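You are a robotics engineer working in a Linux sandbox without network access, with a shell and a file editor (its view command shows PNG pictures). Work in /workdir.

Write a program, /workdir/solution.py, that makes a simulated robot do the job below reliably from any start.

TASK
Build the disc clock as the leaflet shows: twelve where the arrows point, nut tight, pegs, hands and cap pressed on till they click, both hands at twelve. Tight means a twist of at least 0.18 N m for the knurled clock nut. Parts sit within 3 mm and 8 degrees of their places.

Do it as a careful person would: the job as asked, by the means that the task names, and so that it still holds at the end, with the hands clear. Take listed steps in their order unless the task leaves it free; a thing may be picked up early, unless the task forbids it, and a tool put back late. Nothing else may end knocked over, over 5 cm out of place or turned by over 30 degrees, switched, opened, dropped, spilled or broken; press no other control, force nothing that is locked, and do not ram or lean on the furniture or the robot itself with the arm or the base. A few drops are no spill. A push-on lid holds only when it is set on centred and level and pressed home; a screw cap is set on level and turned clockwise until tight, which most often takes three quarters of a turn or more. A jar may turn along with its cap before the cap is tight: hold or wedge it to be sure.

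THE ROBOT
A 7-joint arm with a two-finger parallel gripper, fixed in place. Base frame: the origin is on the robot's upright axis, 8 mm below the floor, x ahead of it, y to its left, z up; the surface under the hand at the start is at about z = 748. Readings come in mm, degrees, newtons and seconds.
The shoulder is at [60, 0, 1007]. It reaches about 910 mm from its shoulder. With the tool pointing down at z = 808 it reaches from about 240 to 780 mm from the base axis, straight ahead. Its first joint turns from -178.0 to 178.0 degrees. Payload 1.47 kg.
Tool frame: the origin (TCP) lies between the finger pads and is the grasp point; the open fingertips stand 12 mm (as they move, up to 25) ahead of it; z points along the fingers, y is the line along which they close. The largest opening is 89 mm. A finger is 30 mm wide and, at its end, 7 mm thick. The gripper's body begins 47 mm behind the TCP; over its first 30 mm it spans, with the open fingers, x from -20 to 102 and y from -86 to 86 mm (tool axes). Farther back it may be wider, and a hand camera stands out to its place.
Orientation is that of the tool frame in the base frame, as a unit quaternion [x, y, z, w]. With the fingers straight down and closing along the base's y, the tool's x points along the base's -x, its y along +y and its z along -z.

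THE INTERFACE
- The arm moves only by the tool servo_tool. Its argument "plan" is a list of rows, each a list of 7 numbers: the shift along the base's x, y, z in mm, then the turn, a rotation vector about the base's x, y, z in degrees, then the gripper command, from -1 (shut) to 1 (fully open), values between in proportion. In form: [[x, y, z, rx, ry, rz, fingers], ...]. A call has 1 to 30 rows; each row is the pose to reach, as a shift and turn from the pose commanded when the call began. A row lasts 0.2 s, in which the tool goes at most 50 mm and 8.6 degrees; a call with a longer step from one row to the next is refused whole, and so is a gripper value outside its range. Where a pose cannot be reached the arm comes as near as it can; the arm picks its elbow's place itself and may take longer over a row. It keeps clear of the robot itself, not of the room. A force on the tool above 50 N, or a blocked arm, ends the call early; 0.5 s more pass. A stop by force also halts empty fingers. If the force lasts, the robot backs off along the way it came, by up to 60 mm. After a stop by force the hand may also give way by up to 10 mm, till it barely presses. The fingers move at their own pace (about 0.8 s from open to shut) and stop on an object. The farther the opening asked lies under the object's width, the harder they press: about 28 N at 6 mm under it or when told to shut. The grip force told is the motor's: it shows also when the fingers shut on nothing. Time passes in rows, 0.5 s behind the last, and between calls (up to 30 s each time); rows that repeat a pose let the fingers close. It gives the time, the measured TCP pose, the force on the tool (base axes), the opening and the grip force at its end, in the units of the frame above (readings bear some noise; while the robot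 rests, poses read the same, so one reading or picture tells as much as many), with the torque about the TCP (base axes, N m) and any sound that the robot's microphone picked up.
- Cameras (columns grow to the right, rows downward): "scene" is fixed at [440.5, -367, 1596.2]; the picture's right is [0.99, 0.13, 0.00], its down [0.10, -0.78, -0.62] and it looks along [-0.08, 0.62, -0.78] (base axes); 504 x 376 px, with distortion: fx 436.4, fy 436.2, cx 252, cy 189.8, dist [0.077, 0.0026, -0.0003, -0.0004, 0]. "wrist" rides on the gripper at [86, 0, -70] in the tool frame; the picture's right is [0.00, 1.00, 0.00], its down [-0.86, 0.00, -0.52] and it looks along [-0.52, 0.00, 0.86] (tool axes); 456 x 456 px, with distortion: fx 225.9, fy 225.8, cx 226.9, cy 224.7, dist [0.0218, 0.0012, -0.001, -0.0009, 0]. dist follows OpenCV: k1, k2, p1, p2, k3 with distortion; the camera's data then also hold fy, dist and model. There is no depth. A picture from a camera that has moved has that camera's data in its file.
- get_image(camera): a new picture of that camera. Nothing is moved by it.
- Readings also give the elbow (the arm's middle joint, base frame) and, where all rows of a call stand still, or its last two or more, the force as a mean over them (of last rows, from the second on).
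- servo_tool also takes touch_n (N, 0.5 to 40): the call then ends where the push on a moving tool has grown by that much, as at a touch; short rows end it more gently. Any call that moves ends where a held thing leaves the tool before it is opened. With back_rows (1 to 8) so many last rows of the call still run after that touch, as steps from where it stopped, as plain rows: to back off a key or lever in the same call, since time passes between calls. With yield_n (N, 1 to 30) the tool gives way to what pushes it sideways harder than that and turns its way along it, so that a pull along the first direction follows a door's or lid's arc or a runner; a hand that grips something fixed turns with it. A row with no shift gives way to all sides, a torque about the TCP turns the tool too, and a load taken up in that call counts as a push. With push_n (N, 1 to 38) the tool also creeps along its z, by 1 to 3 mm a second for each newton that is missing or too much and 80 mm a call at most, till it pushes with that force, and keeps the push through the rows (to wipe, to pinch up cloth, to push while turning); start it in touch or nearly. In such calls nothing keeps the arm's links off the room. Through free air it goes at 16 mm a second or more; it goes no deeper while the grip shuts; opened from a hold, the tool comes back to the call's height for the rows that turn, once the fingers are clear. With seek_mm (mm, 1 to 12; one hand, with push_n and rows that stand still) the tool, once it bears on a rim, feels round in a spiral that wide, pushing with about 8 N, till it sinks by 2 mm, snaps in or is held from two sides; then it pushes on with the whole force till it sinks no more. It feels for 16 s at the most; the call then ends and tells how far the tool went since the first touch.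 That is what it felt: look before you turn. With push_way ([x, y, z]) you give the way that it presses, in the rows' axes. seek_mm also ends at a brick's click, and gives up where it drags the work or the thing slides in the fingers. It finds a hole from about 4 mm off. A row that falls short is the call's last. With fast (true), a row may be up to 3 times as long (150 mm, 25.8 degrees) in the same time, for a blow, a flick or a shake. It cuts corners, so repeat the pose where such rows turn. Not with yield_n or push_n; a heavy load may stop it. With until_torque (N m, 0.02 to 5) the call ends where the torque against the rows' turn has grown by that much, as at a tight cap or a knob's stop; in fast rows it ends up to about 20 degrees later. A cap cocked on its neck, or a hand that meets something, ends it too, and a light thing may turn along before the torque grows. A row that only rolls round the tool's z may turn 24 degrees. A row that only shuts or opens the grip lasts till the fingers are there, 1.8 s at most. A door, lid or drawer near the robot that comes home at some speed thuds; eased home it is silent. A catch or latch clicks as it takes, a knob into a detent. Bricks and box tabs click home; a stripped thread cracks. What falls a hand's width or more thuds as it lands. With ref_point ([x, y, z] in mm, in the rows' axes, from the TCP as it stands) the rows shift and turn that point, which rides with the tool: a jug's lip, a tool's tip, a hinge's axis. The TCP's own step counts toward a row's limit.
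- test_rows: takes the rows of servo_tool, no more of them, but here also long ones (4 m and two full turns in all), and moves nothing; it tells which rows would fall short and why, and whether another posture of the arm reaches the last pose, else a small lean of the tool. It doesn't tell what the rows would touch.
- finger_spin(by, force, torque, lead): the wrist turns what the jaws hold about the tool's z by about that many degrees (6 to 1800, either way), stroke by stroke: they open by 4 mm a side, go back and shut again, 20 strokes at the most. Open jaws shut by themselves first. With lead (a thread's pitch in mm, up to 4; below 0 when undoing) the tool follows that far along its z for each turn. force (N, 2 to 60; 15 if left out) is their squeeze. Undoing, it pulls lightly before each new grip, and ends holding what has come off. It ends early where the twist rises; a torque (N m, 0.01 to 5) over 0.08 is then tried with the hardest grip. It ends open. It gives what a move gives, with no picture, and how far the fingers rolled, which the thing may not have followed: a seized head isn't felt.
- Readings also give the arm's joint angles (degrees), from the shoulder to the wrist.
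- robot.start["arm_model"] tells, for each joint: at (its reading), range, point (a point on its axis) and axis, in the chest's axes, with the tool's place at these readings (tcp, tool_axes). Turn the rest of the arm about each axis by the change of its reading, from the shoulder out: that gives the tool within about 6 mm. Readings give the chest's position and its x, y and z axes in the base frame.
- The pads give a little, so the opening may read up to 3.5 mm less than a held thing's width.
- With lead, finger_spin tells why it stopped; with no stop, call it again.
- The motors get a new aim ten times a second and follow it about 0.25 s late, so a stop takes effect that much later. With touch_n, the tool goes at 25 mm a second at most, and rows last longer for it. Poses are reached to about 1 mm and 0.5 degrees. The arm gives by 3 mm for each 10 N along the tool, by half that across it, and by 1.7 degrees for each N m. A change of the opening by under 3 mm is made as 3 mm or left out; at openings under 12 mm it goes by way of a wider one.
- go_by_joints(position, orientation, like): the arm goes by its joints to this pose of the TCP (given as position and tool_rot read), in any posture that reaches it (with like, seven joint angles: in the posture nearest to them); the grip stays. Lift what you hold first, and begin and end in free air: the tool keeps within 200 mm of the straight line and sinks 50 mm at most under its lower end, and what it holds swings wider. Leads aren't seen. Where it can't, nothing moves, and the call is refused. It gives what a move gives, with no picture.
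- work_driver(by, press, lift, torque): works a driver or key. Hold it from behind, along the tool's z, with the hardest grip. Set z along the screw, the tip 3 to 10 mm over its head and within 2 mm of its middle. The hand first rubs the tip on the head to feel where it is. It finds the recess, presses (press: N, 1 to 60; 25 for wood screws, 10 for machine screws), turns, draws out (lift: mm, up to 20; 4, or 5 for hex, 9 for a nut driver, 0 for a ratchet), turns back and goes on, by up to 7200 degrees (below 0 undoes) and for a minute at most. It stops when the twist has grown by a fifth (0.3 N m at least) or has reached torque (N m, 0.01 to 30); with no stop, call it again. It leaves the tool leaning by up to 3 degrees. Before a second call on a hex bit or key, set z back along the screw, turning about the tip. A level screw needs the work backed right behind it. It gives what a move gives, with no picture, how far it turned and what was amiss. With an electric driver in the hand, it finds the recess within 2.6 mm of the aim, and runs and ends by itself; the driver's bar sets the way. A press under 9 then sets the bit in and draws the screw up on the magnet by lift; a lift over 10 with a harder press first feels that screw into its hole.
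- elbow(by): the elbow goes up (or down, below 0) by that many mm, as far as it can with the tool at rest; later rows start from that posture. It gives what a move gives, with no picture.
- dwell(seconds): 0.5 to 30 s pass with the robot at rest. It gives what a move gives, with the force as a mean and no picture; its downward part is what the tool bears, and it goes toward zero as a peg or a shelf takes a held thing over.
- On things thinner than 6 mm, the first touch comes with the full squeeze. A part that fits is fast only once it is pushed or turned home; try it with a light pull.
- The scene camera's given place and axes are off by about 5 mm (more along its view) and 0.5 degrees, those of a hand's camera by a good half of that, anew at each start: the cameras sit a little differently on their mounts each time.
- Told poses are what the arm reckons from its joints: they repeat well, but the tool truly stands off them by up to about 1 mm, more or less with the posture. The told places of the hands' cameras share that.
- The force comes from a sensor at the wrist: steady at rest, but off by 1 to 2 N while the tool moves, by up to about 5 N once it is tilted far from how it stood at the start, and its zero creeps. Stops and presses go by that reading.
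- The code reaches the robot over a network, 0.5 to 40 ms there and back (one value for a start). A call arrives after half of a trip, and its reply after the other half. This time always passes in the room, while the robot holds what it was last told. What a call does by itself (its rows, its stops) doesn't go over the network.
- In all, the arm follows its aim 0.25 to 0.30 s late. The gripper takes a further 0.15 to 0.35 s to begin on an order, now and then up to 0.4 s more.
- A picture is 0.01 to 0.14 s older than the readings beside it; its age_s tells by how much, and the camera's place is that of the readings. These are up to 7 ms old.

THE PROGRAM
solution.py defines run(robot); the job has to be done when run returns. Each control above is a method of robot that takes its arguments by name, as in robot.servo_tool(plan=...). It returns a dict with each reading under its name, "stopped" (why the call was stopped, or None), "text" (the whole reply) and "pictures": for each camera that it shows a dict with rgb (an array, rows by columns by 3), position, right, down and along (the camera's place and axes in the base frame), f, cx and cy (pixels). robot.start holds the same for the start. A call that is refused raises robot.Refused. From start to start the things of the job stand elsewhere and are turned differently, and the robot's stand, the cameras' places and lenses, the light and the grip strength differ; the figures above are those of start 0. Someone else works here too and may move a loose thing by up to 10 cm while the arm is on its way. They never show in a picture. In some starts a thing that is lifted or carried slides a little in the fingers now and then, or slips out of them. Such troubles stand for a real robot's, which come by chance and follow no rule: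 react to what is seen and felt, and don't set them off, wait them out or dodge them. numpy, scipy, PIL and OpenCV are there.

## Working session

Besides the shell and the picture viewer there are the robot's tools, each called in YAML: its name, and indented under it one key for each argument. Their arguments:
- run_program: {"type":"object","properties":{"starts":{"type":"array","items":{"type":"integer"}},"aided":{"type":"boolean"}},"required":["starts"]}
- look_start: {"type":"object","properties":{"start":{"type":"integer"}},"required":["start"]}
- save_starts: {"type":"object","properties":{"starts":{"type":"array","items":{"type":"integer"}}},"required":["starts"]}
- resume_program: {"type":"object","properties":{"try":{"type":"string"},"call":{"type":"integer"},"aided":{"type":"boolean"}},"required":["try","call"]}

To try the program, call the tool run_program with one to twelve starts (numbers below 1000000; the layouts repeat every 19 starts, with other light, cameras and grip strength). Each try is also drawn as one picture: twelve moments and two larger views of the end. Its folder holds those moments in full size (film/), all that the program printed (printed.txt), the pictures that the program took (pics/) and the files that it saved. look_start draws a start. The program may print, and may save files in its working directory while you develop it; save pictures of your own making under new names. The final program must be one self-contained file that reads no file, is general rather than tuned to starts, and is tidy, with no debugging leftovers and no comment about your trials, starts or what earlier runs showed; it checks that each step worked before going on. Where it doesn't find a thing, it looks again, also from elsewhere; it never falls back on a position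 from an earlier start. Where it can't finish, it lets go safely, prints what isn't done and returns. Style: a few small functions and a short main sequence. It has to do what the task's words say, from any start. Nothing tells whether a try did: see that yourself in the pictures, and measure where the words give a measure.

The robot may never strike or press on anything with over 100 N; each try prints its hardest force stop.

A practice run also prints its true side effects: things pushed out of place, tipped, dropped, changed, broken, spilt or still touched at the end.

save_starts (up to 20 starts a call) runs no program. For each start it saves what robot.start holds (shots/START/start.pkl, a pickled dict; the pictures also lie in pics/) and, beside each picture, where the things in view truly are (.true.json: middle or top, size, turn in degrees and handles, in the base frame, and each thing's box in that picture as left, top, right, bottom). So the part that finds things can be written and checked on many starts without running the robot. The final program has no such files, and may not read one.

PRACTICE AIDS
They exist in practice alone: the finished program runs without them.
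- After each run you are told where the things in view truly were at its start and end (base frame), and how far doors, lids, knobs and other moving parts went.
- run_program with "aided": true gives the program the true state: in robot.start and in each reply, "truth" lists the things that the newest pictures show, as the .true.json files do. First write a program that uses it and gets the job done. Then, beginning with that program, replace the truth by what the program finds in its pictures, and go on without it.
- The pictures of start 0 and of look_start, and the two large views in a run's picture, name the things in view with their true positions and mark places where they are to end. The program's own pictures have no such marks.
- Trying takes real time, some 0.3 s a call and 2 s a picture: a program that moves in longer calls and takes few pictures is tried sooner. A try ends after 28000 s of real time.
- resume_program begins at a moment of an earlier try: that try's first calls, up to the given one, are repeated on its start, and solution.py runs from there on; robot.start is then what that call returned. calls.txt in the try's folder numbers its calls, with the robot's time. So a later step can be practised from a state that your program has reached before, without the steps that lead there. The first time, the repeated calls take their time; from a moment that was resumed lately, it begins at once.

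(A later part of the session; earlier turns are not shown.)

```bash
cd /workdir && ./T 030; ./P 030_start48 405 440
```

```text
## 030_start38: survey mount_face cen0@73 nut0@121 red12@186 red3@267 red6@325 !red peg did not stay in line with its seat#359 red9@421 bro1@467 !arm refused a move: it found no way there; nothing moved#485 !arm refused a move: row 10 steps farther than a row can; nothing moved#487 !brown peg has moved#539 !brown peg has moved#547 !brown peg has moved#555 !brown peg has moved#563 !brown peg has moved#571 !brown peg did not stay in line with its seat#603 !brown peg is not where it was#611 END call 613 cpu 43 real 1456 
## 030_start40: survey mount_face cen0@71 nut0@118 !nut is not where it was#151 !nut is not where it was#183 !nut is not where it was#228 !nut is not where it was#272 !nut is not where it was#319 !nut is not where it was#364 !nut is not where it was#411 !nut is not where it was#458 END call 460 cpu 144 real 674 
## 030_start44: survey mount_face cen0@88 nut0@136 red12@201 red3@224 !red peg does not go on#266 red6@324 red9@358 bro1@393 !arm refused a move: it found no way there; nothing moved#410 bro2@472 !arm refused a move: it found no way there; nothing moved#490 !arm refused a move: row 6 steps farther than a row can; nothing moved#492 !arm refused a move: it found no way there; nothing moved#533 !brown peg has moved#549 !brown peg has moved#557 !brown peg has moved#565 !brown peg has moved#573 !brown peg has moved#581 !brown peg has moved#589 !brown peg has moved#597 END call 599 cpu 41 real 1441 
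## 030_start48: survey mount_face cen0@70 nut0@116 red12@181 red3@214 !red peg did not stay in line with its seat#252 red6@306 red9@343 bro1@378 !brown peg did not click#449 !!! TROUBLE there is no free way#449 !!! TROUBLE there is no free way#449 !!! TROUBLE there is no free way#449 !!! TROUBLE there is no free way#449 !!! TROUBLE there is no free way#449 !!! TROUBLE there is no free way#449 !!! TROUBLE there is no free way#449 END call 451 cpu 27 real 1270 
#405 image
#406 go_by  [271.9 -91.4 124.7] F [0.7 -0.7 -0.1] w 88.4 <[253.7 -82.8 67.1] t0/0> 
#407 image
examined brown peg [253.4 -83.5 69] t0 y77 m0.52 <[0.3 0.8 0.6] t0> im 407
#408 go_by  [253.6 -83.6 121.5] F [0.3 -0.9 -0.3] w 88.4 <[253.7 -82.8 67.1] t0/0> 
#409 image
 fit pick brown peg [-1.1 -1.6 -0] m0.45
#410 {3} [253.4 -83.6 121.5] F [0.4 -0.7 -0.3] w 26.1 <[253.7 -82.8 67.1] t0/0> 
#411 {10, t5} [253.2 -83.2 89.4] F [0.9 -0.8 -0.1] w 26.1 <[253.7 -82.8 67.1] t0/0> 
#412 {3} [253.2 -83.4 89.3] F [0.7 -0.9 -0] w 13.9 <[253.7 -82.8 67.1] t0/0> 
picked sc1.16 o12 lean0 w13.9 at [0 0 20.3] <[0.5 0.7 0.6] t0>
#413 {2} [253.5 -83.6 114.3] F [0.7 -0.6 -0.2] w 13.9 <[253.7 -83.8 92.1] t0/0> 
#414 go_by  [297.5 71.7 122.5] F [0.6 -0.9 -0.8] w 13.9 <[297.9 72.1 100.1] t0/0> 
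#415 {4} [297.9 72.1 97.7] F [0.6 -0.8 -0] w 13.9 <[297.9 72.1 76.1] t0/0> 
#416 image
 fit find_hole hole [-1.8 1.1 -0] m0.84
 fit insert brown peg [-0.3 -1 -0] m0.35
#417 {4} [296.1 73 81.5] F [0.7 -0.9 -0] w 13.9 <[295.9 73.2 59.1] t0/1> 
#418 {6, t3} [296.3 72.7 77.3] F [0.7 -1.2 0.9] w 13.9 <[295.9 73.2 55.1] t2/0> TOUCH6
#419 {7, p10y} [296 72.9 75.4] F [1.2 -1.5 9.9] w 13.9 <[295.9 73.2 53.1] t2/0> 
#420 {7, p1y} [296.3 72.3 76.2] F [0.9 0.1 2.6] w 13.9 <[296.9 72.2 54.1] t2/0> 
 push (10, -0.8) [296.3 72.2 44.4] <[0.5 -0.1 0.7] t2>
#421 {2} [296 72 79.6] F [0.9 -0.4 -0.2] w 13.9 <[295.9 72.2 58.1] t2/0> 
#422 {2} [296.4 74.5 80.1] F [0.5 -0.6 -0.2] w 13.9 <[296 74.2 58.1] t2/0> 
#423 {5, t3} [296.4 73.9 77.2] F [0.6 -0.9 1] w 13.9 <[296 74.2 55.1] t2/0> TOUCH5
#424 {7, p10y} [296.1 74 76.2] F [0.5 -2.1 9.8] w 13.9 <[296 74.2 55.1] t0/0> 
#425 {7, p1y} [296.6 72.8 76.3] F [1.3 0.2 1.8] w 13.9 <[296.9 72.2 56.1] t4/0> 
 push (10, -0.1) [296.8 72.9 44.5] <[0.1 -0.7 2.6] t4>
#426 {2} [296.5 73.1 79.9] F [0.4 -0.6 -0.4] w 13.9 <[295.9 72.2 60.1] t4/0> 
#427 {2} [295.5 72.2 80] F [0.5 -0.7 -0.3] w 13.9 <[295.8 71.2 60.1] t4/0> 
#428 {5, t3} [296.8 72.9 76.8] F [0.9 -0.1 0.3] w 13.9 <[296.9 72.2 56.1] t4/0> TOUCH5
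#429 {7, p10y} [296.7 72.9 73.9] F [1 -1.4 9.8] w 13.9 <[296.9 72.2 53.1] t4/0> 
#430 {7, p1y} [296.9 72.6 75.1] F [1.2 0.4 1.4] w 13.9 <[296.9 72.2 55.1] t4/0> 
 push (10, -1.2) [297.1 72.4 43.3] <[-0.2 -0.3 2.8] t4>
#431 {2} [296.9 72.6 75.6] F [1 -0.1 1] w 13.9 <[296.9 72.2 55.1] t4/0> 
#432 {7y} [296.8 72.6 75.7] F [0.8 -0.5 0.8] w 13.9 <[296.9 72.2 55.1] t4/0> 
#433 {2} [296.8 72.6 76.7] F [0.8 -0.6 0.1] w 13.9 <[296.9 72.2 56.1] t4/0> 
#434 {3} [296.9 72.6 76.7] F [0.6 -0.7 -0.1] w 21.4 <[296.9 72.2 57.1] t5/0> 
let go brown peg [296.9 72.5 56.4] t0 y79 m1.00 <[-0.1 -0.3 3.2] t5>
#435 {2} [296.9 72.2 102] F [0.8 -0.5 -0.3] w 21.4 <[296.9 72.2 57.1] t5/0> 
#436 {3} [297.1 72.4 101.7] F [0.7 -0.7 -0.5] w 88.8 <[296.9 72.2 57.1] t5/0> 
#437 go_by  [296.8 72.8 108.6] F [0.3 -0.6 -0.5] w 88.8 <[296.9 72.2 57.1] t5/0> 
#438 image
 fit inspect_peg brown peg [0 0 0.2] [-3 -4 -0.] m0.65
#439 {3} [296.9 72.8 108.5] F [0.5 -0.5 -0.5] w 0.0 <[296.9 72.2 57.1] t5/0> 
#440 go_by  [295.6 71.3 117.9] F [0.7 -0.9 -0.6] w 0.0 <[296.9 72.2 57.1] t5/0> 
```

```bash
cd /workdir && ./D 030_start48 440 451 330; echo; grep -n "push" runs/030_start48/log.txt | grep -v '#' | cut -c1-150
```

```text
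#440 go_by {like: [-10.5, 11.1, 0.0, 123.9, -0.0, 45.0, 3.0]} t844 [295.6 71.3 117.9] F [ 0.7 -0.9 -0.6] w 0.0 q [-1 1 2] <brown [296.9 72.2 57.1] in[ 1.2 1.2 60.8] tilt 5/0> 
#441 {4} t845 [295.9 71.2 93.2] F [ 1.1 -0.6 -0.4] w 0.0 q [-1 1 2] <brown [296.9 72.2 57.1] in[ 1.2 0.9 36.1] tilt 5/0> 
#442 {5, touch_n: 2} t846 [296.3 71.3 89.9] F [ 1. -0.8 0.4] w 0.0 q [-1 1 2] <brown [296.9 72.2 56.1] in[ 1. 0.5 33.8] tilt 5/0> TOUCH4
#443 {7, push_n: 3} t848 [297.2 72.5 88.6] F [ 0.3 -1. 3.6] w 0.0 q [-1 1 2] <brown [296.9 73.2 54.1] in[ 0.5 -0.3 34.5] tilt 9/0> 
#444 {7, push_n: 12, yield_n: 1} t850 [297.6 75. 87.9] F [ 0.2 -1.3 12.1] w 0.0 q [-1 1 2] <brown [298. 74.1 53.1] in[-1. 0.8 34.8] tilt 17/0> 
#445 {7, push_n: 17, yield_n: 1} t852 [297.9 75.8 87.7] F [-0.2 -1.7 17.7] w 0.0 q [-1 0 3] <brown [298. 74.1 53.1] in[-1.9 0.7 34.6] tilt 20/0> 
#446 {7, push_n: 23, yield_n: 1} t854 [300.3 80.3 87.3] F [ 2.7 3.9 21.8] w 0.0 q [-1 0 2] <brown [298.2 76.1 53.1] in[-5.5 -0.7 34.1] tilt 38/1> 
#447 {7, push_n: 30, yield_n: 1} t856 [299.7 85.2 86.6] F [-0.3 0.7 30.2] w 0.0 q [-1 0 2] <brown [298.4 78.1 53.1] in[-7.4 1. 33.4] tilt 51/0> 
#448 {7, push_n: 38, yield_n: 1} t858 [298.8 93.9 74. ] F [ 0.7 -1.1 1.7] w 0.0 q [-1 0 3] <red p [263.9 110. 49.1] in[ 4.5 -38.2 24.9] tilt 8/1> stops so far: 1, the hardest at 112 N | stopped in row 7: the force on the tool passed its limit at 112 N (the readings are from after the stop)
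#449 {7, push_n: 1, yield_n: 1} t860 [298.2 93.6 74.9] F [ 0.4 -0.9 1.8] w 0.0 q [-1 0 3] <red p [263.8 109. 51.1] in[ 3.8 -37.4 23.9] tilt 6/1> stops so far: 1, the hardest at 112 N
 push (12, -0.9) [298.2 93.6 74.9] <red p [263.8 109. 51.1] in[ 3.8 -37.4 23.9] tilt 6/1>
!!! TROUBLE the brown peg did not click call 449
!!! TROUBLE there is no free way call 449
!!! TROUBLE there is no free way call 449
!!! TROUBLE there is no free way call 449
!!! TROUBLE there is no free way call 449
!!! TROUBLE there is no free way call 449
!!! TROUBLE there is no free way call 449
!!! TROUBLE there is no free way call 449
#450 {3} t862 [297.8 94. 75.1] F [-0. -0.2 1.9] w 7.9 q [-1 1 3] <red p [268.9 109.6 50.1] in[ 5.7 -32.3 25.1] tilt 7/1> stops so far: 1, the hardest at 112 N
#451 {9} t864 [298.4 93.2 154.6] F [ 0.2 -0.4 -0.6] w 7.9 q [-1 0 3] stops so far: 1, the hardest at 112 N

116: push (4, -0.1)  [255.6  -0.6  45.5] <true[ 0.  -0.1  4.7] t1>
173: push (3, 1.5)  [254.7  -0.6  55.9] <true[-0.1 -0.   1.2] t0>
244: push (10, -0.5)  [254.1  83.   43.8] <true[ 0.5 -0.2 -0.6] t2>
262: push (12, -0.7) CLICK [254.8  82.8  82.6] <red p [254.7  83.7  49.1] in[ 0.5 -0.8 33.5] tilt 0/0>
289: push (10, -1.3)  [338.   -0.4  44.9] <true[-0.  -0.1  1.2] t1>
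295: push (10, -0.5)  [337.9   0.1  45.7] <true[ 0.1 -0.6  1.4] t4>
301: push (10, -1.4)  [338.   -0.1  44.4] <true[-0.1 -0.5  1.8] t5>
360: push (10, -0.4)  [337.8  -2.4  43.1] <true[ 0.  -0.1  1.1] t1>
379: push (12, -0.8) CLICK [336.8  -3.8  82.5] <red p [337.8  -2.5  49.1] in[ 1.7  0.2 33.4] tilt 0/0>
406: push (10, -1.1)  [252.4 -82.3  44.6] <true[ 0.3 -0.4  1.6] t3>
426: push (12, -0.7) CLICK [252.1 -86.7  82.8] <red p [252.7 -82.7  49.1] in[ 4.4 -0.1 33.7] tilt 0/1>
453: push (10, -0.9)  [171.6  -0.1  44.4] <true[-0.2  0.4  0.8] t0>
471: push (12, -0.9) CLICK [171.1  -3.4  82.4] <red p [172.3  -0.7  49.1] in[ 2.7  1.4 33.3] tilt 0/0>
524: push (10, -0.8)  [296.3  72.2  44.4] <true[ 0.5 -0.1  0.7] t2>
530: push (10, -0.1)  [296.8  72.9  44.5] <true[ 0.1 -0.7  2.6] t4>
536: push (10, -1.2)  [297.1  72.4  43.3] <true[-0.2 -0.3  2.8] t4>
558: push (12, -0.9)  [298.2  93.6  74.9] <red p [263.8 109.   51.1] in[  3.8 -37.4  23.9] tilt 6/1>
```

```bash
cd /workdir && cat dev/y2.py; grep -v '^#' runs/031_start48/log.txt | cut -c1-200 | head -40;  ./P 031_start48 379 440 | head -70
```

```text
def pp(a,f,n=6,y=1):
    a.move(a.pose,rest=n,push_n=f,push_way=[0,0,-1],**(dict(yield_n=y) if y else {}))
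def build(b):
    a=b.arm; a.opening=0; w=round(a.reading['width'])
    a.move(shifted(z=-6)@a.pose,step=1,touch_n=2)
    for f,mode in ((4,0),(7,0),(7,1),(7,2),(8,0),(8,3),(8,3)):
        pp(a,f); pp(a,1)
        if mode==0: a.move(shifted(z=1)@a.pose,rest=2)
        if mode==1: a.move(a.pose,rest=6,yield_n=1)
        if mode==2: pp(a,1)
        a.grip(w+8); a.call('dwell',seconds=2); a.grip(0)
    for f in (13,15,17,19):
        pp(a,f,4); pp(a,1)
        if a.clicks: break
    a.grip(w+8)
C (0, 0, -8) dp [ 0.5  0.  -0.4] dF [-6.2  0.6 14.6] at [ 454.4  -47.6 -204.8]
C (0, 0, -8) dp [-0.1  0.   0. ] dF [-8.   0.8 16.9] at [ 454.3  -47.6 -204.8]
C (-2, 0, 0) dp [-0.1  0.1  0. ] dF [ 4.  -1.3 -2.1] at [ 454.2  -47.5 -204.8]
C (2, 0, 0) dp [0.2 0.  0. ] dF [-3.9  1.3  2.2] at [ 454.4  -47.5 -204.8]
C (0, 0, 8) dp [-0.1  0.   0. ] dF [  7.7  -0.7 -16.8] at [ 454.3  -47.5 -204.8]
C (0, 0, 8) dp [-0.3 -0.1  0.4] dF [  5.8  -0.6 -14. ] at [ 454.   -47.6 -204.4]
C (0, 0, -8) dp [ 0.   0.  -0.3] dF [-8.  -1.  17.1] at [ 344.6  -57.9 -204.9]
C (0, 0, -8) dp [ 0.1  0.  -0.1] dF [-6.5  1.7 19. ] at [ 344.7  -57.9 -205. ]
C (-2, 0, 0) dp [0. 0. 0.] dF [ 2.   0.1 -1. ] at [ 344.7  -57.9 -205. ]
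C (2, 0, 0) dp [0. 0. 0.] dF [-2.  -0.2  1. ] at [ 344.7  -57.9 -205. ]
C (0, 0, 8) dp [-0.1  0.   0.1] dF [  8.4  -1.4 -19.9] at [ 344.6  -57.9 -204.9]
C (0, 0, 8) dp [-0.4  0.3  0.3] dF [  6.    0.9 -16.2] at [ 344.2  -57.6 -204.6]
C (0, 0, -8) dp [ 0.1  0.  -0.1] dF [-5.6  5.  11.4] at [ 532.  -443.1 -250.1]
C (0, 0, -8) dp [0.1 0.  0. ] dF [-4.8  3.3 10.9] at [ 532.1 -443.1 -250.1]
C (-2, 0, 0) dp [-0.1  0.   0. ] dF [ 2.1 -0.8 -0.8] at [ 532.  -443.1 -250.1]
C (2, 0, 0) dp [0.1 0.  0. ] dF [-2.   0.7  0.8] at [ 532.1 -443.1 -250.1]
C (0, 0, 8) dp [0. 0. 0.] dF [  5.3  -4.4 -10.2] at [ 532.1 -443.1 -250.1]
C (0, 0, 8) dp [-0.1  0.   0.1] dF [  5.2  -4.7 -11.3] at [ 532.  -443.1 -250. ]
C (0, 0, -8) dp [ 0.1  0.2 -1. ] dF [-6.3 -2.3 19.5] at [ 256.3   90.6 -250. ]
C (0, 0, -8) dp [1.3 0.2 0.4] dF [  7.3   2.4 -19.5] at [ 257.6   90.8 -249.6]
C (-2, 0, 0) dp [-2.2 -0.3 -0.4] dF [-1.   0.2 -0.2] at [ 255.4   90.5 -250. ]
C (2, 0, 0) dp [1.  0.1 0.3] dF [ 0.1  0.2 -0.1] at [ 256.4   90.6 -249.7]
C (0, 0, 8) dp [0.9 0.  7.7] dF [ 0.2 -0.5  0.5] at [ 257.3   90.6 -242. ]
C (0, 0, 8) dp [0.  0.1 7.7] dF [ 0.   0.2 -0.7] at [ 257.3   90.7 -234.3]
END call 454 cpu 1 real 675
#379 {5} [295.7 73.2 80.4] F [0.6 -0.9 -0] w 13.9 <[295.9 73.2 58.1] t0/0> 
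#380 {3} [295.8 73.1 80.4] F [0.5 -0.8 -0.1] w 13.9 <[295.9 73.2 58.1] t0/0> 
#381 {8, t2} [296 72.4 78.5] F [0.9 -0.6 0.1] w 13.9 <[295.9 73.2 57.1] t2/0> TOUCH4
#382 {6, p5, push_way: [-0.4, 0.1, -0.9]} [295.9 72.6 76] F [1.2 -1.8 5.3] w 13.9 <[295.9 73.2 54.1] t1/0> 
#383 {6, p8, push_way: [-0.4, 0.1, -0.9]} [295.7 72.7 75.1] F [0.4 -4.1 10.4] w 13.9 <[295.9 73.2 53.1] t1/0> 
#384 {6, p10, push_way: [-0.4, 0.1, -0.9]} [296.1 73.3 74.6] F [0.8 -4.2 11.4] w 13.9 <[295.9 73.2 53.1] t4/1> 
#385 {6, p12, push_way: [-0.4, 0.1, -0.9]} [296 73.7 72.5] F [1.8 -2.2 13.6] w 13.9 <[296 74.2 52.1] t8/1> 
#386 {6, p14, push_way: [-0.4, 0.1, -0.9]} [296 73.7 72] F [1.6 0.1 14.1] w 13.9 <[296 74.2 52.1] t9/1> 
#387 {6, p16, push_way: [-0.4, 0.1, -0.9]} [296.3 73.5 71.5] F [1.3 1.5 17] w 13.5 <[296 74.2 52.1] t9/1> 
#388 {6, p18, push_way: [-0.4, 0.1, -0.9]} [296.3 73.5 71.5] F [2.5 0.9 18.9] w 13.5 <[296 74.2 52.1] t9/1> 
#389 {6, p6, push_way: [-0.4, 0.1, -0.9]} [296.5 73.2 71.6] F [3.2 3 4.3] w 13.5 <[296.9 73.2 52.1] t9/1> 
#390 {6, p1, push_way: [-0.4, 0.1, -0.9]} [296.8 72.8 72.7] F [3.5 2.1 0.5] w 13.5 <[296.9 73.2 53.1] t10/1> 
#391 {3} [296.8 72.8 72.7] F [0.8 -0.8 0.2] w 21.4 <[296.9 73.2 53.1] t10/1> 
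#392 {2} [295.5 71.3 111.7] F [0.4 -0.8 -0.5] w 21.4 <[296.9 73.2 53.1] t10/0> 
#393 {3} [295.5 71.5 111.9] F [0.3 -0.7 -0.3] w 0.0 <[296.9 73.2 53.1] t10/0> 
#394 {8} [254.6 54.6 75.8] F [0.8 -0.8 -0.2] w 0.0 <[255.6 82.6 49.1] t0/0> 
#395 {9, t2} [254.7 55.1 70.8] F [0.9 -0.7 0.5] w 0.0 <[255.6 82.6 49.1] t0/0> TOUCH7
#396 {7} [254.7 55.4 70.6] F [0.8 -1.6 4.3] w 0.0 <[255.6 82.6 49.1] t0/0> 
#397 {11} [254.9 56.4 70.4] F [-0.1 -4.8 15.5] w 0.0 <[255.7 83.6 48.1] t0/0> 
#398 {11} [255 56.5 70.3] F [-1.1 -9.3 27.6] w 0.0 <[255.7 83.6 48.1] t0/0> 
#399 {11} [255 56.5 70.4] F [-0.3 -3.8 15.1] w 0.0 <[255.7 83.6 48.1] t0/0> 
#400 {11} [254.9 56.2 70.7] F [2 -0.2 3.4] w 0.0 <[255.7 83.6 49.1] t0/0> 
#401 {9, p3} [254.8 55.6 70.8] F [0.8 0.9 3.5] w 0.0 <[255.7 83.6 49.1] t0/0> 
#402 {13} [254.9 56.1 70.4] F [-0.3 -5.2 18.1] w 0.0 <[255.7 83.6 48.1] t0/0> 
C (0, 0, -8) dp [0.5 0 -0.4] dF [-6.2 0.6 14.6] at [454.4 -47.6 -204.8]
#403 {13} [254.9 56 70.4] F [-1.8 -13.1 35] w 0.0 <[255.7 83.6 48.1] t0/0> 
C (0, 0, -8) dp [-0.1 0 0] dF [-8 0.8 16.9] at [454.3 -47.6 -204.8]
#404 {7} [254.7 55.9 70.4] F [-0.2 -9.2 32.9] w 0.0 <[255.7 83.6 48.1] t0/0> 
C (-2, 0, 0) dp [-0.1 0.1 0] dF [4 -1.3 -2.1] at [454.2 -47.5 -204.8]
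#405 {7} [254.8 56.1 70.4] F [-1.8 -13 35.1] w 0.0 <[255.7 83.6 48.1] t0/0> 
C (2, 0, 0) dp [0.2 0 0] dF [-3.9 1.3 2.2] at [454.4 -47.5 -204.8]
#406 {13} [254.8 56 70.4] F [-0.5 -5.4 18.3] w 0.0 <[255.7 83.6 48.1] t0/0> 
C (0, 0, 8) dp [-0.1 0 0] dF [7.7 -0.7 -16.8] at [454.3 -47.5 -204.8]
#407 {13} [254.8 55.7 70.8] F [0.6 0.3 4.3] w 0.0 <[255.7 83.6 49.1] t0/0> 
C (0, 0, 8) dp [-0.3 -0.1 0.4] dF [5.8 -0.6 -14] at [454 -47.6 -204.4]
#408 {8} [254.4 54.6 123.1] F [0.8 -0.5 -0.4] w 0.0 <[255.7 83.6 49.1] t0/0> 
#409 {12} [255.4 -55 76.3] F [0.6 -0.9 -0.5] w 0.0 <[253.7 -82.8 49.1] t0/0> 
#410 {10, t2} [255.5 -54.6 70.8] F [0.7 -0.5 0.2] w 0.0 <[253.7 -82.8 49.1] t0/0> TOUCH8
#411 {7} [255.5 -54.3 70.6] F [0.2 -1.9 4.8] w 0.0 <[253.8 -81.8 49.1] t0/0> 
#412 {11} [255.6 -54.3 70.3] F [-1.2 -8 18] w 0.0 <[253.8 -81.8 48.1] t0/0> 
#413 {11} [255.8 -54 70.3] F [-2.7 -12.4 31.8] w 0.0 <[253.8 -81.8 48.1] t0/0> 
#414 {11} [255.9 -54.1 70.3] F [-1.5 -7.4 19.6] w 0.0 <[253.8 -81.8 48.1] t0/0> 
#415 {11} [255.9 -54.2 70.5] F [0.1 -0.7 4.5] w 0.0 <[253.8 -81.8 49.1] t0/0> 
#416 {9, p3} [255.9 -54.2 70.6] F [0.4 -0.3 3.4] w 0.0 <[253.8 -81.8 49.1] t0/0> 
#417 {13} [255.9 -54.2 70.3] F [0.7 -8.4 20.5] w 0.0 <[253.8 -81.8 48.1] t0/0> 
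C (0, 0, -8) dp [0 0 -0.3] dF [-8 -1 17.1] at [344.6 -57.9 -204.9]
#418 {13} [256 -54.1 70.2] F [-1.5 -14.7 39.5] w 0.0 <[253.8 -81.8 48.1] t0/0> 
C (0, 0, -8) dp [0.1 0 -0.1] dF [-6.5 1.7 19] at [344.7 -57.9 -205]
#419 {7} [256 -54.1 70.2] F [-1.5 -12.7 38.5] w 0.0 <[253.8 -81.8 48.1] t0/0> 
C (-2, 0, 0) dp [0 0 0.] dF [2 0.1 -1] at [344.7 -57.9 -205]
#420 {7} [256 -54.1 70.2] F [-1.4 -14.7 39.5] w 0.0 <[253.8 -81.8 48.1] t0/0> 
C (2, 0, 0) dp [0 0 0.] dF [-2 -0.2 1] at [344.7 -57.9 -205]
#421 {13} [255.9 -54.2 70.3] F [0.7 -6.5 19.6] w 0.0 <[253.8 -81.8 48.1] t0/0> 
C (0, 0, 8) dp [-0.1 0 0.1] dF [8.4 -1.4 -19.9] at [344.6 -57.9 -204.9]
#422 {13} [255.6 -54.5 70.6] F [0.3 -0.4 3.4] w 0.0 <[253.7 -82.8 49.1] t0/0> 
C (0, 0, 8) dp [-0.4 0.3 0.3] dF [6 0.9 -16.2] at [344.2 -57.6 -204.6]
#423 {8} [255.2 -54.2 123.9] F [0.6 -0.4 -0.3] w 0.0 <[253.8 -81.8 49.1] t0/0> 
#424 {30} [654.7 99.6 30] F [0.6 -0.9 -0.3] w 0.0 <[640.5 77.4 8.1] t90/0> 
#425 {10, t2} [655 100 25.2] F [0.2 -0.6 0.6] w 0.0 <[640.5 77.4 8.1] t90/0> TOUCH9
#426 {7} [655.1 100.1 25.2] F [-0.5 -1.4 3.2] w 0.0 <[640.5 77.4 8.1] t90/0> 
#427 {11} [655.3 100.2 25.1] F [-4.8 -5.4 12] w 0.0 <[640.5 77.4 8.1] t90/0> 
#428 {11} [655.5 100.4 25.1] F [-8.2 -7.8 20.1] w 0.0 <[640.5 77.4 8.1] t90/0> 
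#429 {11} [655.5 100.4 25.1] F [-4 -3.6 11.4] w 0.0 <[640.5 77.4 8.1] t90/0> 
#430 {11} [655.5 100.3 25.2] F [0 0.1 2.8] w 0.0 <[640.5 77.4 8.1] t90/0> 
#431 {9, p3} [655.5 100.3 25.2] F [0.1 0.1 2.8] w 0.0 <[640.5 77.4 8.1] t90/0> 
#432 {13} [655.5 100.4 25.1] F [-5.3 -5.1 14.2] w 0.0 <[640.5 77.4 8.1] t90/0> 
C (0, 0, -8) dp [0.1 0 -0.1] dF [-5.6 5 11.4] at [532 -443.1 -250.1]
#433 {13} [655.5 100.5 25.1] F [-9 -9.6 25.1] w 0.0 <[640.5 77.4 8.1] t90/0> 
C (0, 0, -8) dp [0.1 0 0] dF [-4.8 3.3 10.9] at [532.1 -443.1 -250.1]
#434 {7} [655.5 100.4 25.1] F [-8.1 -7.6 24.3] w 0.0 <[640.5 77.4 8.1] t90/0> 
```

```bash
cd /workdir && ls runs | grep -E '^02[0-4]'; grep -n '===' runs/024_start1/log.txt; ./P 024_start1 $(grep -m1 -o '^#[0-9]*' runs/024_start1/log.txt | tr -d '#') 9999 | grep -v -E 'image|go_by|best_fit' | cut -c1-130 | head -90
```

```text
020_start3
021_start3
022_start1
022_start5
023_start1
024_start1
1:=== mount [('minute hand', 0)] call 690 cpu 0 real 0
63:=== mount [('cap', 0)] call 738 cpu 1 real 108
#691 {3} [254.9 -0.2 126.6] F [-0.1 0.3 -0.6] w 88.8 <[254.4 20.6 64.2] t0/0> 
 fit inspect_spindle nut [0.2 -0.1 0.1] m0.54
on spindle minute hand [254.8 -0 79.8] t13 y87 m0.68
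 fit pick minute hand [0.1 -0.2 0] m0.74
#700 {3} [256 20.1 129.9] F [-0.5 0.1 -0.3] w 23.6 <[254.4 20.6 64.2] t0/0> 
#701 {10, t5} [256 19.6 97.5] F [-0.3 0.2 -0.3] w 23.6 <[254.4 20.6 64.2] t0/0> 
#702 {3} [256.4 20.7 98] F [0.4 2.7 0.2] w 9.6 <[254.4 20.6 64.2] t0/0> 
picked sc0.52 o8 lean0 w9.6 at [-20.8 0 18.1] <->
#703 {2} [255.8 19.7 122.8] F [0.4 -0.1 -0.6] w 9.6 <[254.4 20.6 64.2] t0/0> 
#705 {5} [109.1 -93.9 42.7] F [-0.4 0 -0.3] w 9.6 
#706 {16, t3} [109.5 -94.8 28.2] F [-0.5 0.5 -0.4] w 9.6 TOUCH16
#707 {3} [109.6 -94.8 28.1] F [-0.5 0.4 -0.3] w 18.4 
let go minute hand [115.3 -110 5.9] t0 y106 m1.00 <->
#708 {3} [108.6 -95.5 78.3] F [-0.2 0.3 -0.6] w 18.4 
#709 {3} [108.8 -95.3 78.4] F [-0.3 0.2 -0.4] w 88.8 
#713 {4} [100.7 -74.7 54.8] F [-0.2 0.4 -0.3] w 88.8 <[106.1 -80.3 3.2] t0/0> 
examined minute hand [115.1 -110.2 4.4] t5 y106 m0.66 <[-0.2 0.1 -0.7] t0> im 716
 fit pick minute hand [-0.2 -0.1 0] m0.57
#719 {3} [115 -110.4 58.5] F [-0.3 0.2 -0.3] w 28.3 <[106.1 -80.3 3.2] t0/0> 
#720 {9, t5} [115.2 -110.4 26.6] F [-0.2 0.1 -0.3] w 28.3 <[106.1 -80.3 3.2] t0/0> 
#721 {3} [115.2 -110.4 26.6] F [-0.2 0.2 -0.2] w 16.1 <[106.1 -80.3 3.2] t0/0> 
picked sc1.01 o12 lean0 w16.1 at [0.1 -0 22.2] <[-0.2 0.1 -1.2] t0>
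#722 {3} [114.6 -110.1 77.9] F [-0.3 0.1 -0.4] w 16.1 <[105.1 -80.2 54.2] t0/0> 
 fit insert minute hand [-0.1 -0.3 -0] m0.70
#725 {4} [256.2 -0.2 110.2] F [-0.2 0.1 -0.5] w 16.1 <[254.4 20.6 64.2] t0/0> 
#726 {9, t3} [255.2 0.3 105.5] F [-0.1 0.2 -0.2] w 16.1 <[254.4 20.6 64.2] t0/0> TOUCH6
#727 {7, p10y} [255 0.7 96.2] F [-0.2 0.5 9.7] w 16.1 <[254.5 21.6 64.2] t0/1> 
#728 {7, p1y} [255.5 -0.6 96.5] F [-0.7 1 0.2] w 16.1 <[254.4 20.6 64.2] t0/0> 
 push (10,) clicks 0 [255.5 -0.4 70.8] <->
#729 {3} [255.5 -1 96.2] F [-0.2 0.1 -0.5] w 24.0 <[254.4 20.6 64.2] t0/0> 
let go minute hand [255.5 -0.4 74.3] t0 y90 m1.00 <->
#730 {2} [255 -1 121.6] F [-0.5 0.4 -0.9] w 24.0 <[254.4 20.6 64.2] t0/0> 
#731 {3} [254.9 -1 121.6] F [-0.5 0.3 -0.9] w 7.9 <[254.4 20.6 64.2] t0/0> 
#733 {4} [255.3 -0.8 108.6] F [-0.3 0.1 -0.3] w 7.9 <[254.4 20.6 64.2] t0/0> 
#734 {5, t2} [255.5 -0.4 101.1] F [-0 -0.2 0.3] w 7.9 <[254.4 20.6 64.2] t0/0> TOUCH5
#735 {7, p12y} [255.2 0.8 100.6] F [0.1 -0.5 11.6] w 7.9 <[254.5 21.6 64.2] t0/0> 
#736 {7, p17y} [255.5 0.7 99.8] F [0.8 -1.4 17.1] w 7.9 <[254.5 21.6 64.2] t0/0> heard: snap
#737 {7, p1y} [255.5 -2.3 100.1] F [-0.1 0.4 0.5] w 7.9 <[254.4 20.6 64.2] t0/0> 
 push (12, 17, 23, 30, 38) clicks 1 [255.5 -2.3 100.1] <[254.4 20.6 64.2] t0/0>
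#738 {3} [255.5 -2.3 100.1] F [-0.2 0.4 -0.3] w 19.9 <[254.4 20.6 64.2] t0/0> 
=== mount [(cap, 0)] call 738 cpu 1 real 108
#739 {2} [255.2 -2.6 124.6] F [-0 -0.2 -0.4] w 19.9 <[254.4 20.6 64.2] t0/0> 
#740 {3} [255.2 -2.6 124.7] F [-0.1 -0.1 -0.4] w 88.8 <[254.4 20.6 64.2] t0/0> 
 fit inspect_spindle nut [0.4 0 -0.3] m0.61
on spindle None
#749 {2} [478.6 76.4 89.7] F [-0.1 0 -0.7] w 88.8 
#751 {5} [511.4 78.5 65.2] F [-0.2 0.3 -0.5] w 88.8 
examined cap [496.1 63.6 10.3] t0 y-176 m0.84 <-> im 754
#756 {5} [501.6 71.4 64.6] F [-0.3 0.1 -0.3] w 88.8 
 fit pick cap [-0.2 0.2 -0] [-0 0 0.5] m0.82
#758 {3} [501.7 71.1 64.5] F [-0.2 0.3 -0.5] w 21.1 
#759 {10, t5} [501.2 70.6 32.3] F [-0.2 0.1 -0.5] w 21.1 
#760 {3} [501.2 70.6 32.4] F [-0.2 0.2 -0.3] w 12.8 
picked sc0.85 o8 lean0 w12.8 at [-8.7 -0 22] <->
#761 {5} [500.8 70.5 112.5] F [-0.4 0.1 -0.4] w 12.8 
 fit insert cap [-0 -0 -0.] m0.89
#764 {4} [256.2 8.4 110.4] F [-0.1 0.1 -0.6] w 12.8 <[254.4 20.6 64.2] t0/0> 
#765 {6, t3} [255.6 8.6 105.1] F [0.3 0.4 -0.3] w 12.8 <[255.4 20.5 64.2] t0/0> TOUCH6
#766 {7, p10y} [256.1 9.4 103.5] F [-0.3 0.4 9.1] w 12.8 <[255.5 21.5 64.2] t0/0> 
#767 {7, p1y} [256.1 8.2 103.9] F [0.4 0.7 2.4] w 12.8 <[255.4 20.5 64.2] t0/0> 
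 push (10,) clicks 1 [256 -0.6 77.9] <->
#768 {3} [255.9 8 102.9] F [0.1 0.3 -0.6] w 21.1 <[255.4 20.5 64.2] t0/0> 
let go cap [256 -0.6 81.9] t0 y-140 m1.00 <->
#769 {2} [255.6 8.2 128.5] F [-0.1 0.2 -0.5] w 21.1 <[255.4 20.5 64.2] t0/0> 
#770 {3} [255.7 8.3 128.5] F [0 0.1 -0.6] w 0.0 <[255.4 20.5 64.2] t0/0> 
#772 {4} [255.7 -0.4 118.3] F [-0.3 0 -0.6] w 0.0 <[255.4 20.5 64.2] t0/0> 
#773 {5, t2} [256 0.2 111.1] F [0 0.2 -0.1] w 0.0 <[255.4 20.5 64.2] t0/0> TOUCH5
#774 {7, p12y} [256 0.7 110.8] F [-0.1 -0.3 11] w 0.0 <[255.4 20.5 64.2] t0/0> 
#775 {7, p17y} [255.7 0.7 110.4] F [0.7 -1.7 18] w 0.0 <[255.4 20.5 64.2] t0/1> 
#776 {7, p23y} [255.9 0.6 109.5] F [-0.6 0.3 20.2] w 0.0 <[255.4 20.5 64.2] t0/1> heard: snap
#777 {7, p1y} [255.8 -3.4 109.8] F [-0.8 1.9 1.8] w 0.0 <[255.4 20.5 64.2] t0/0> 
 push (12, 17, 23, 30, 38) clicks 2 [255.8 -3.4 109.8] <[255.4 20.5 64.2] t0/0>
#778 {2} [255.6 -4.4 134] F [-0.2 0 -0.6] w 0.0 <[255.4 20.5 64.2] t0/0> 
#779 {3} [255.6 -4.2 134.3] F [-0.2 0.1 -0.5] w 88.8 <[255.4 20.5 64.2] t0/0> 
END call 785 cpu 3 real 207
```

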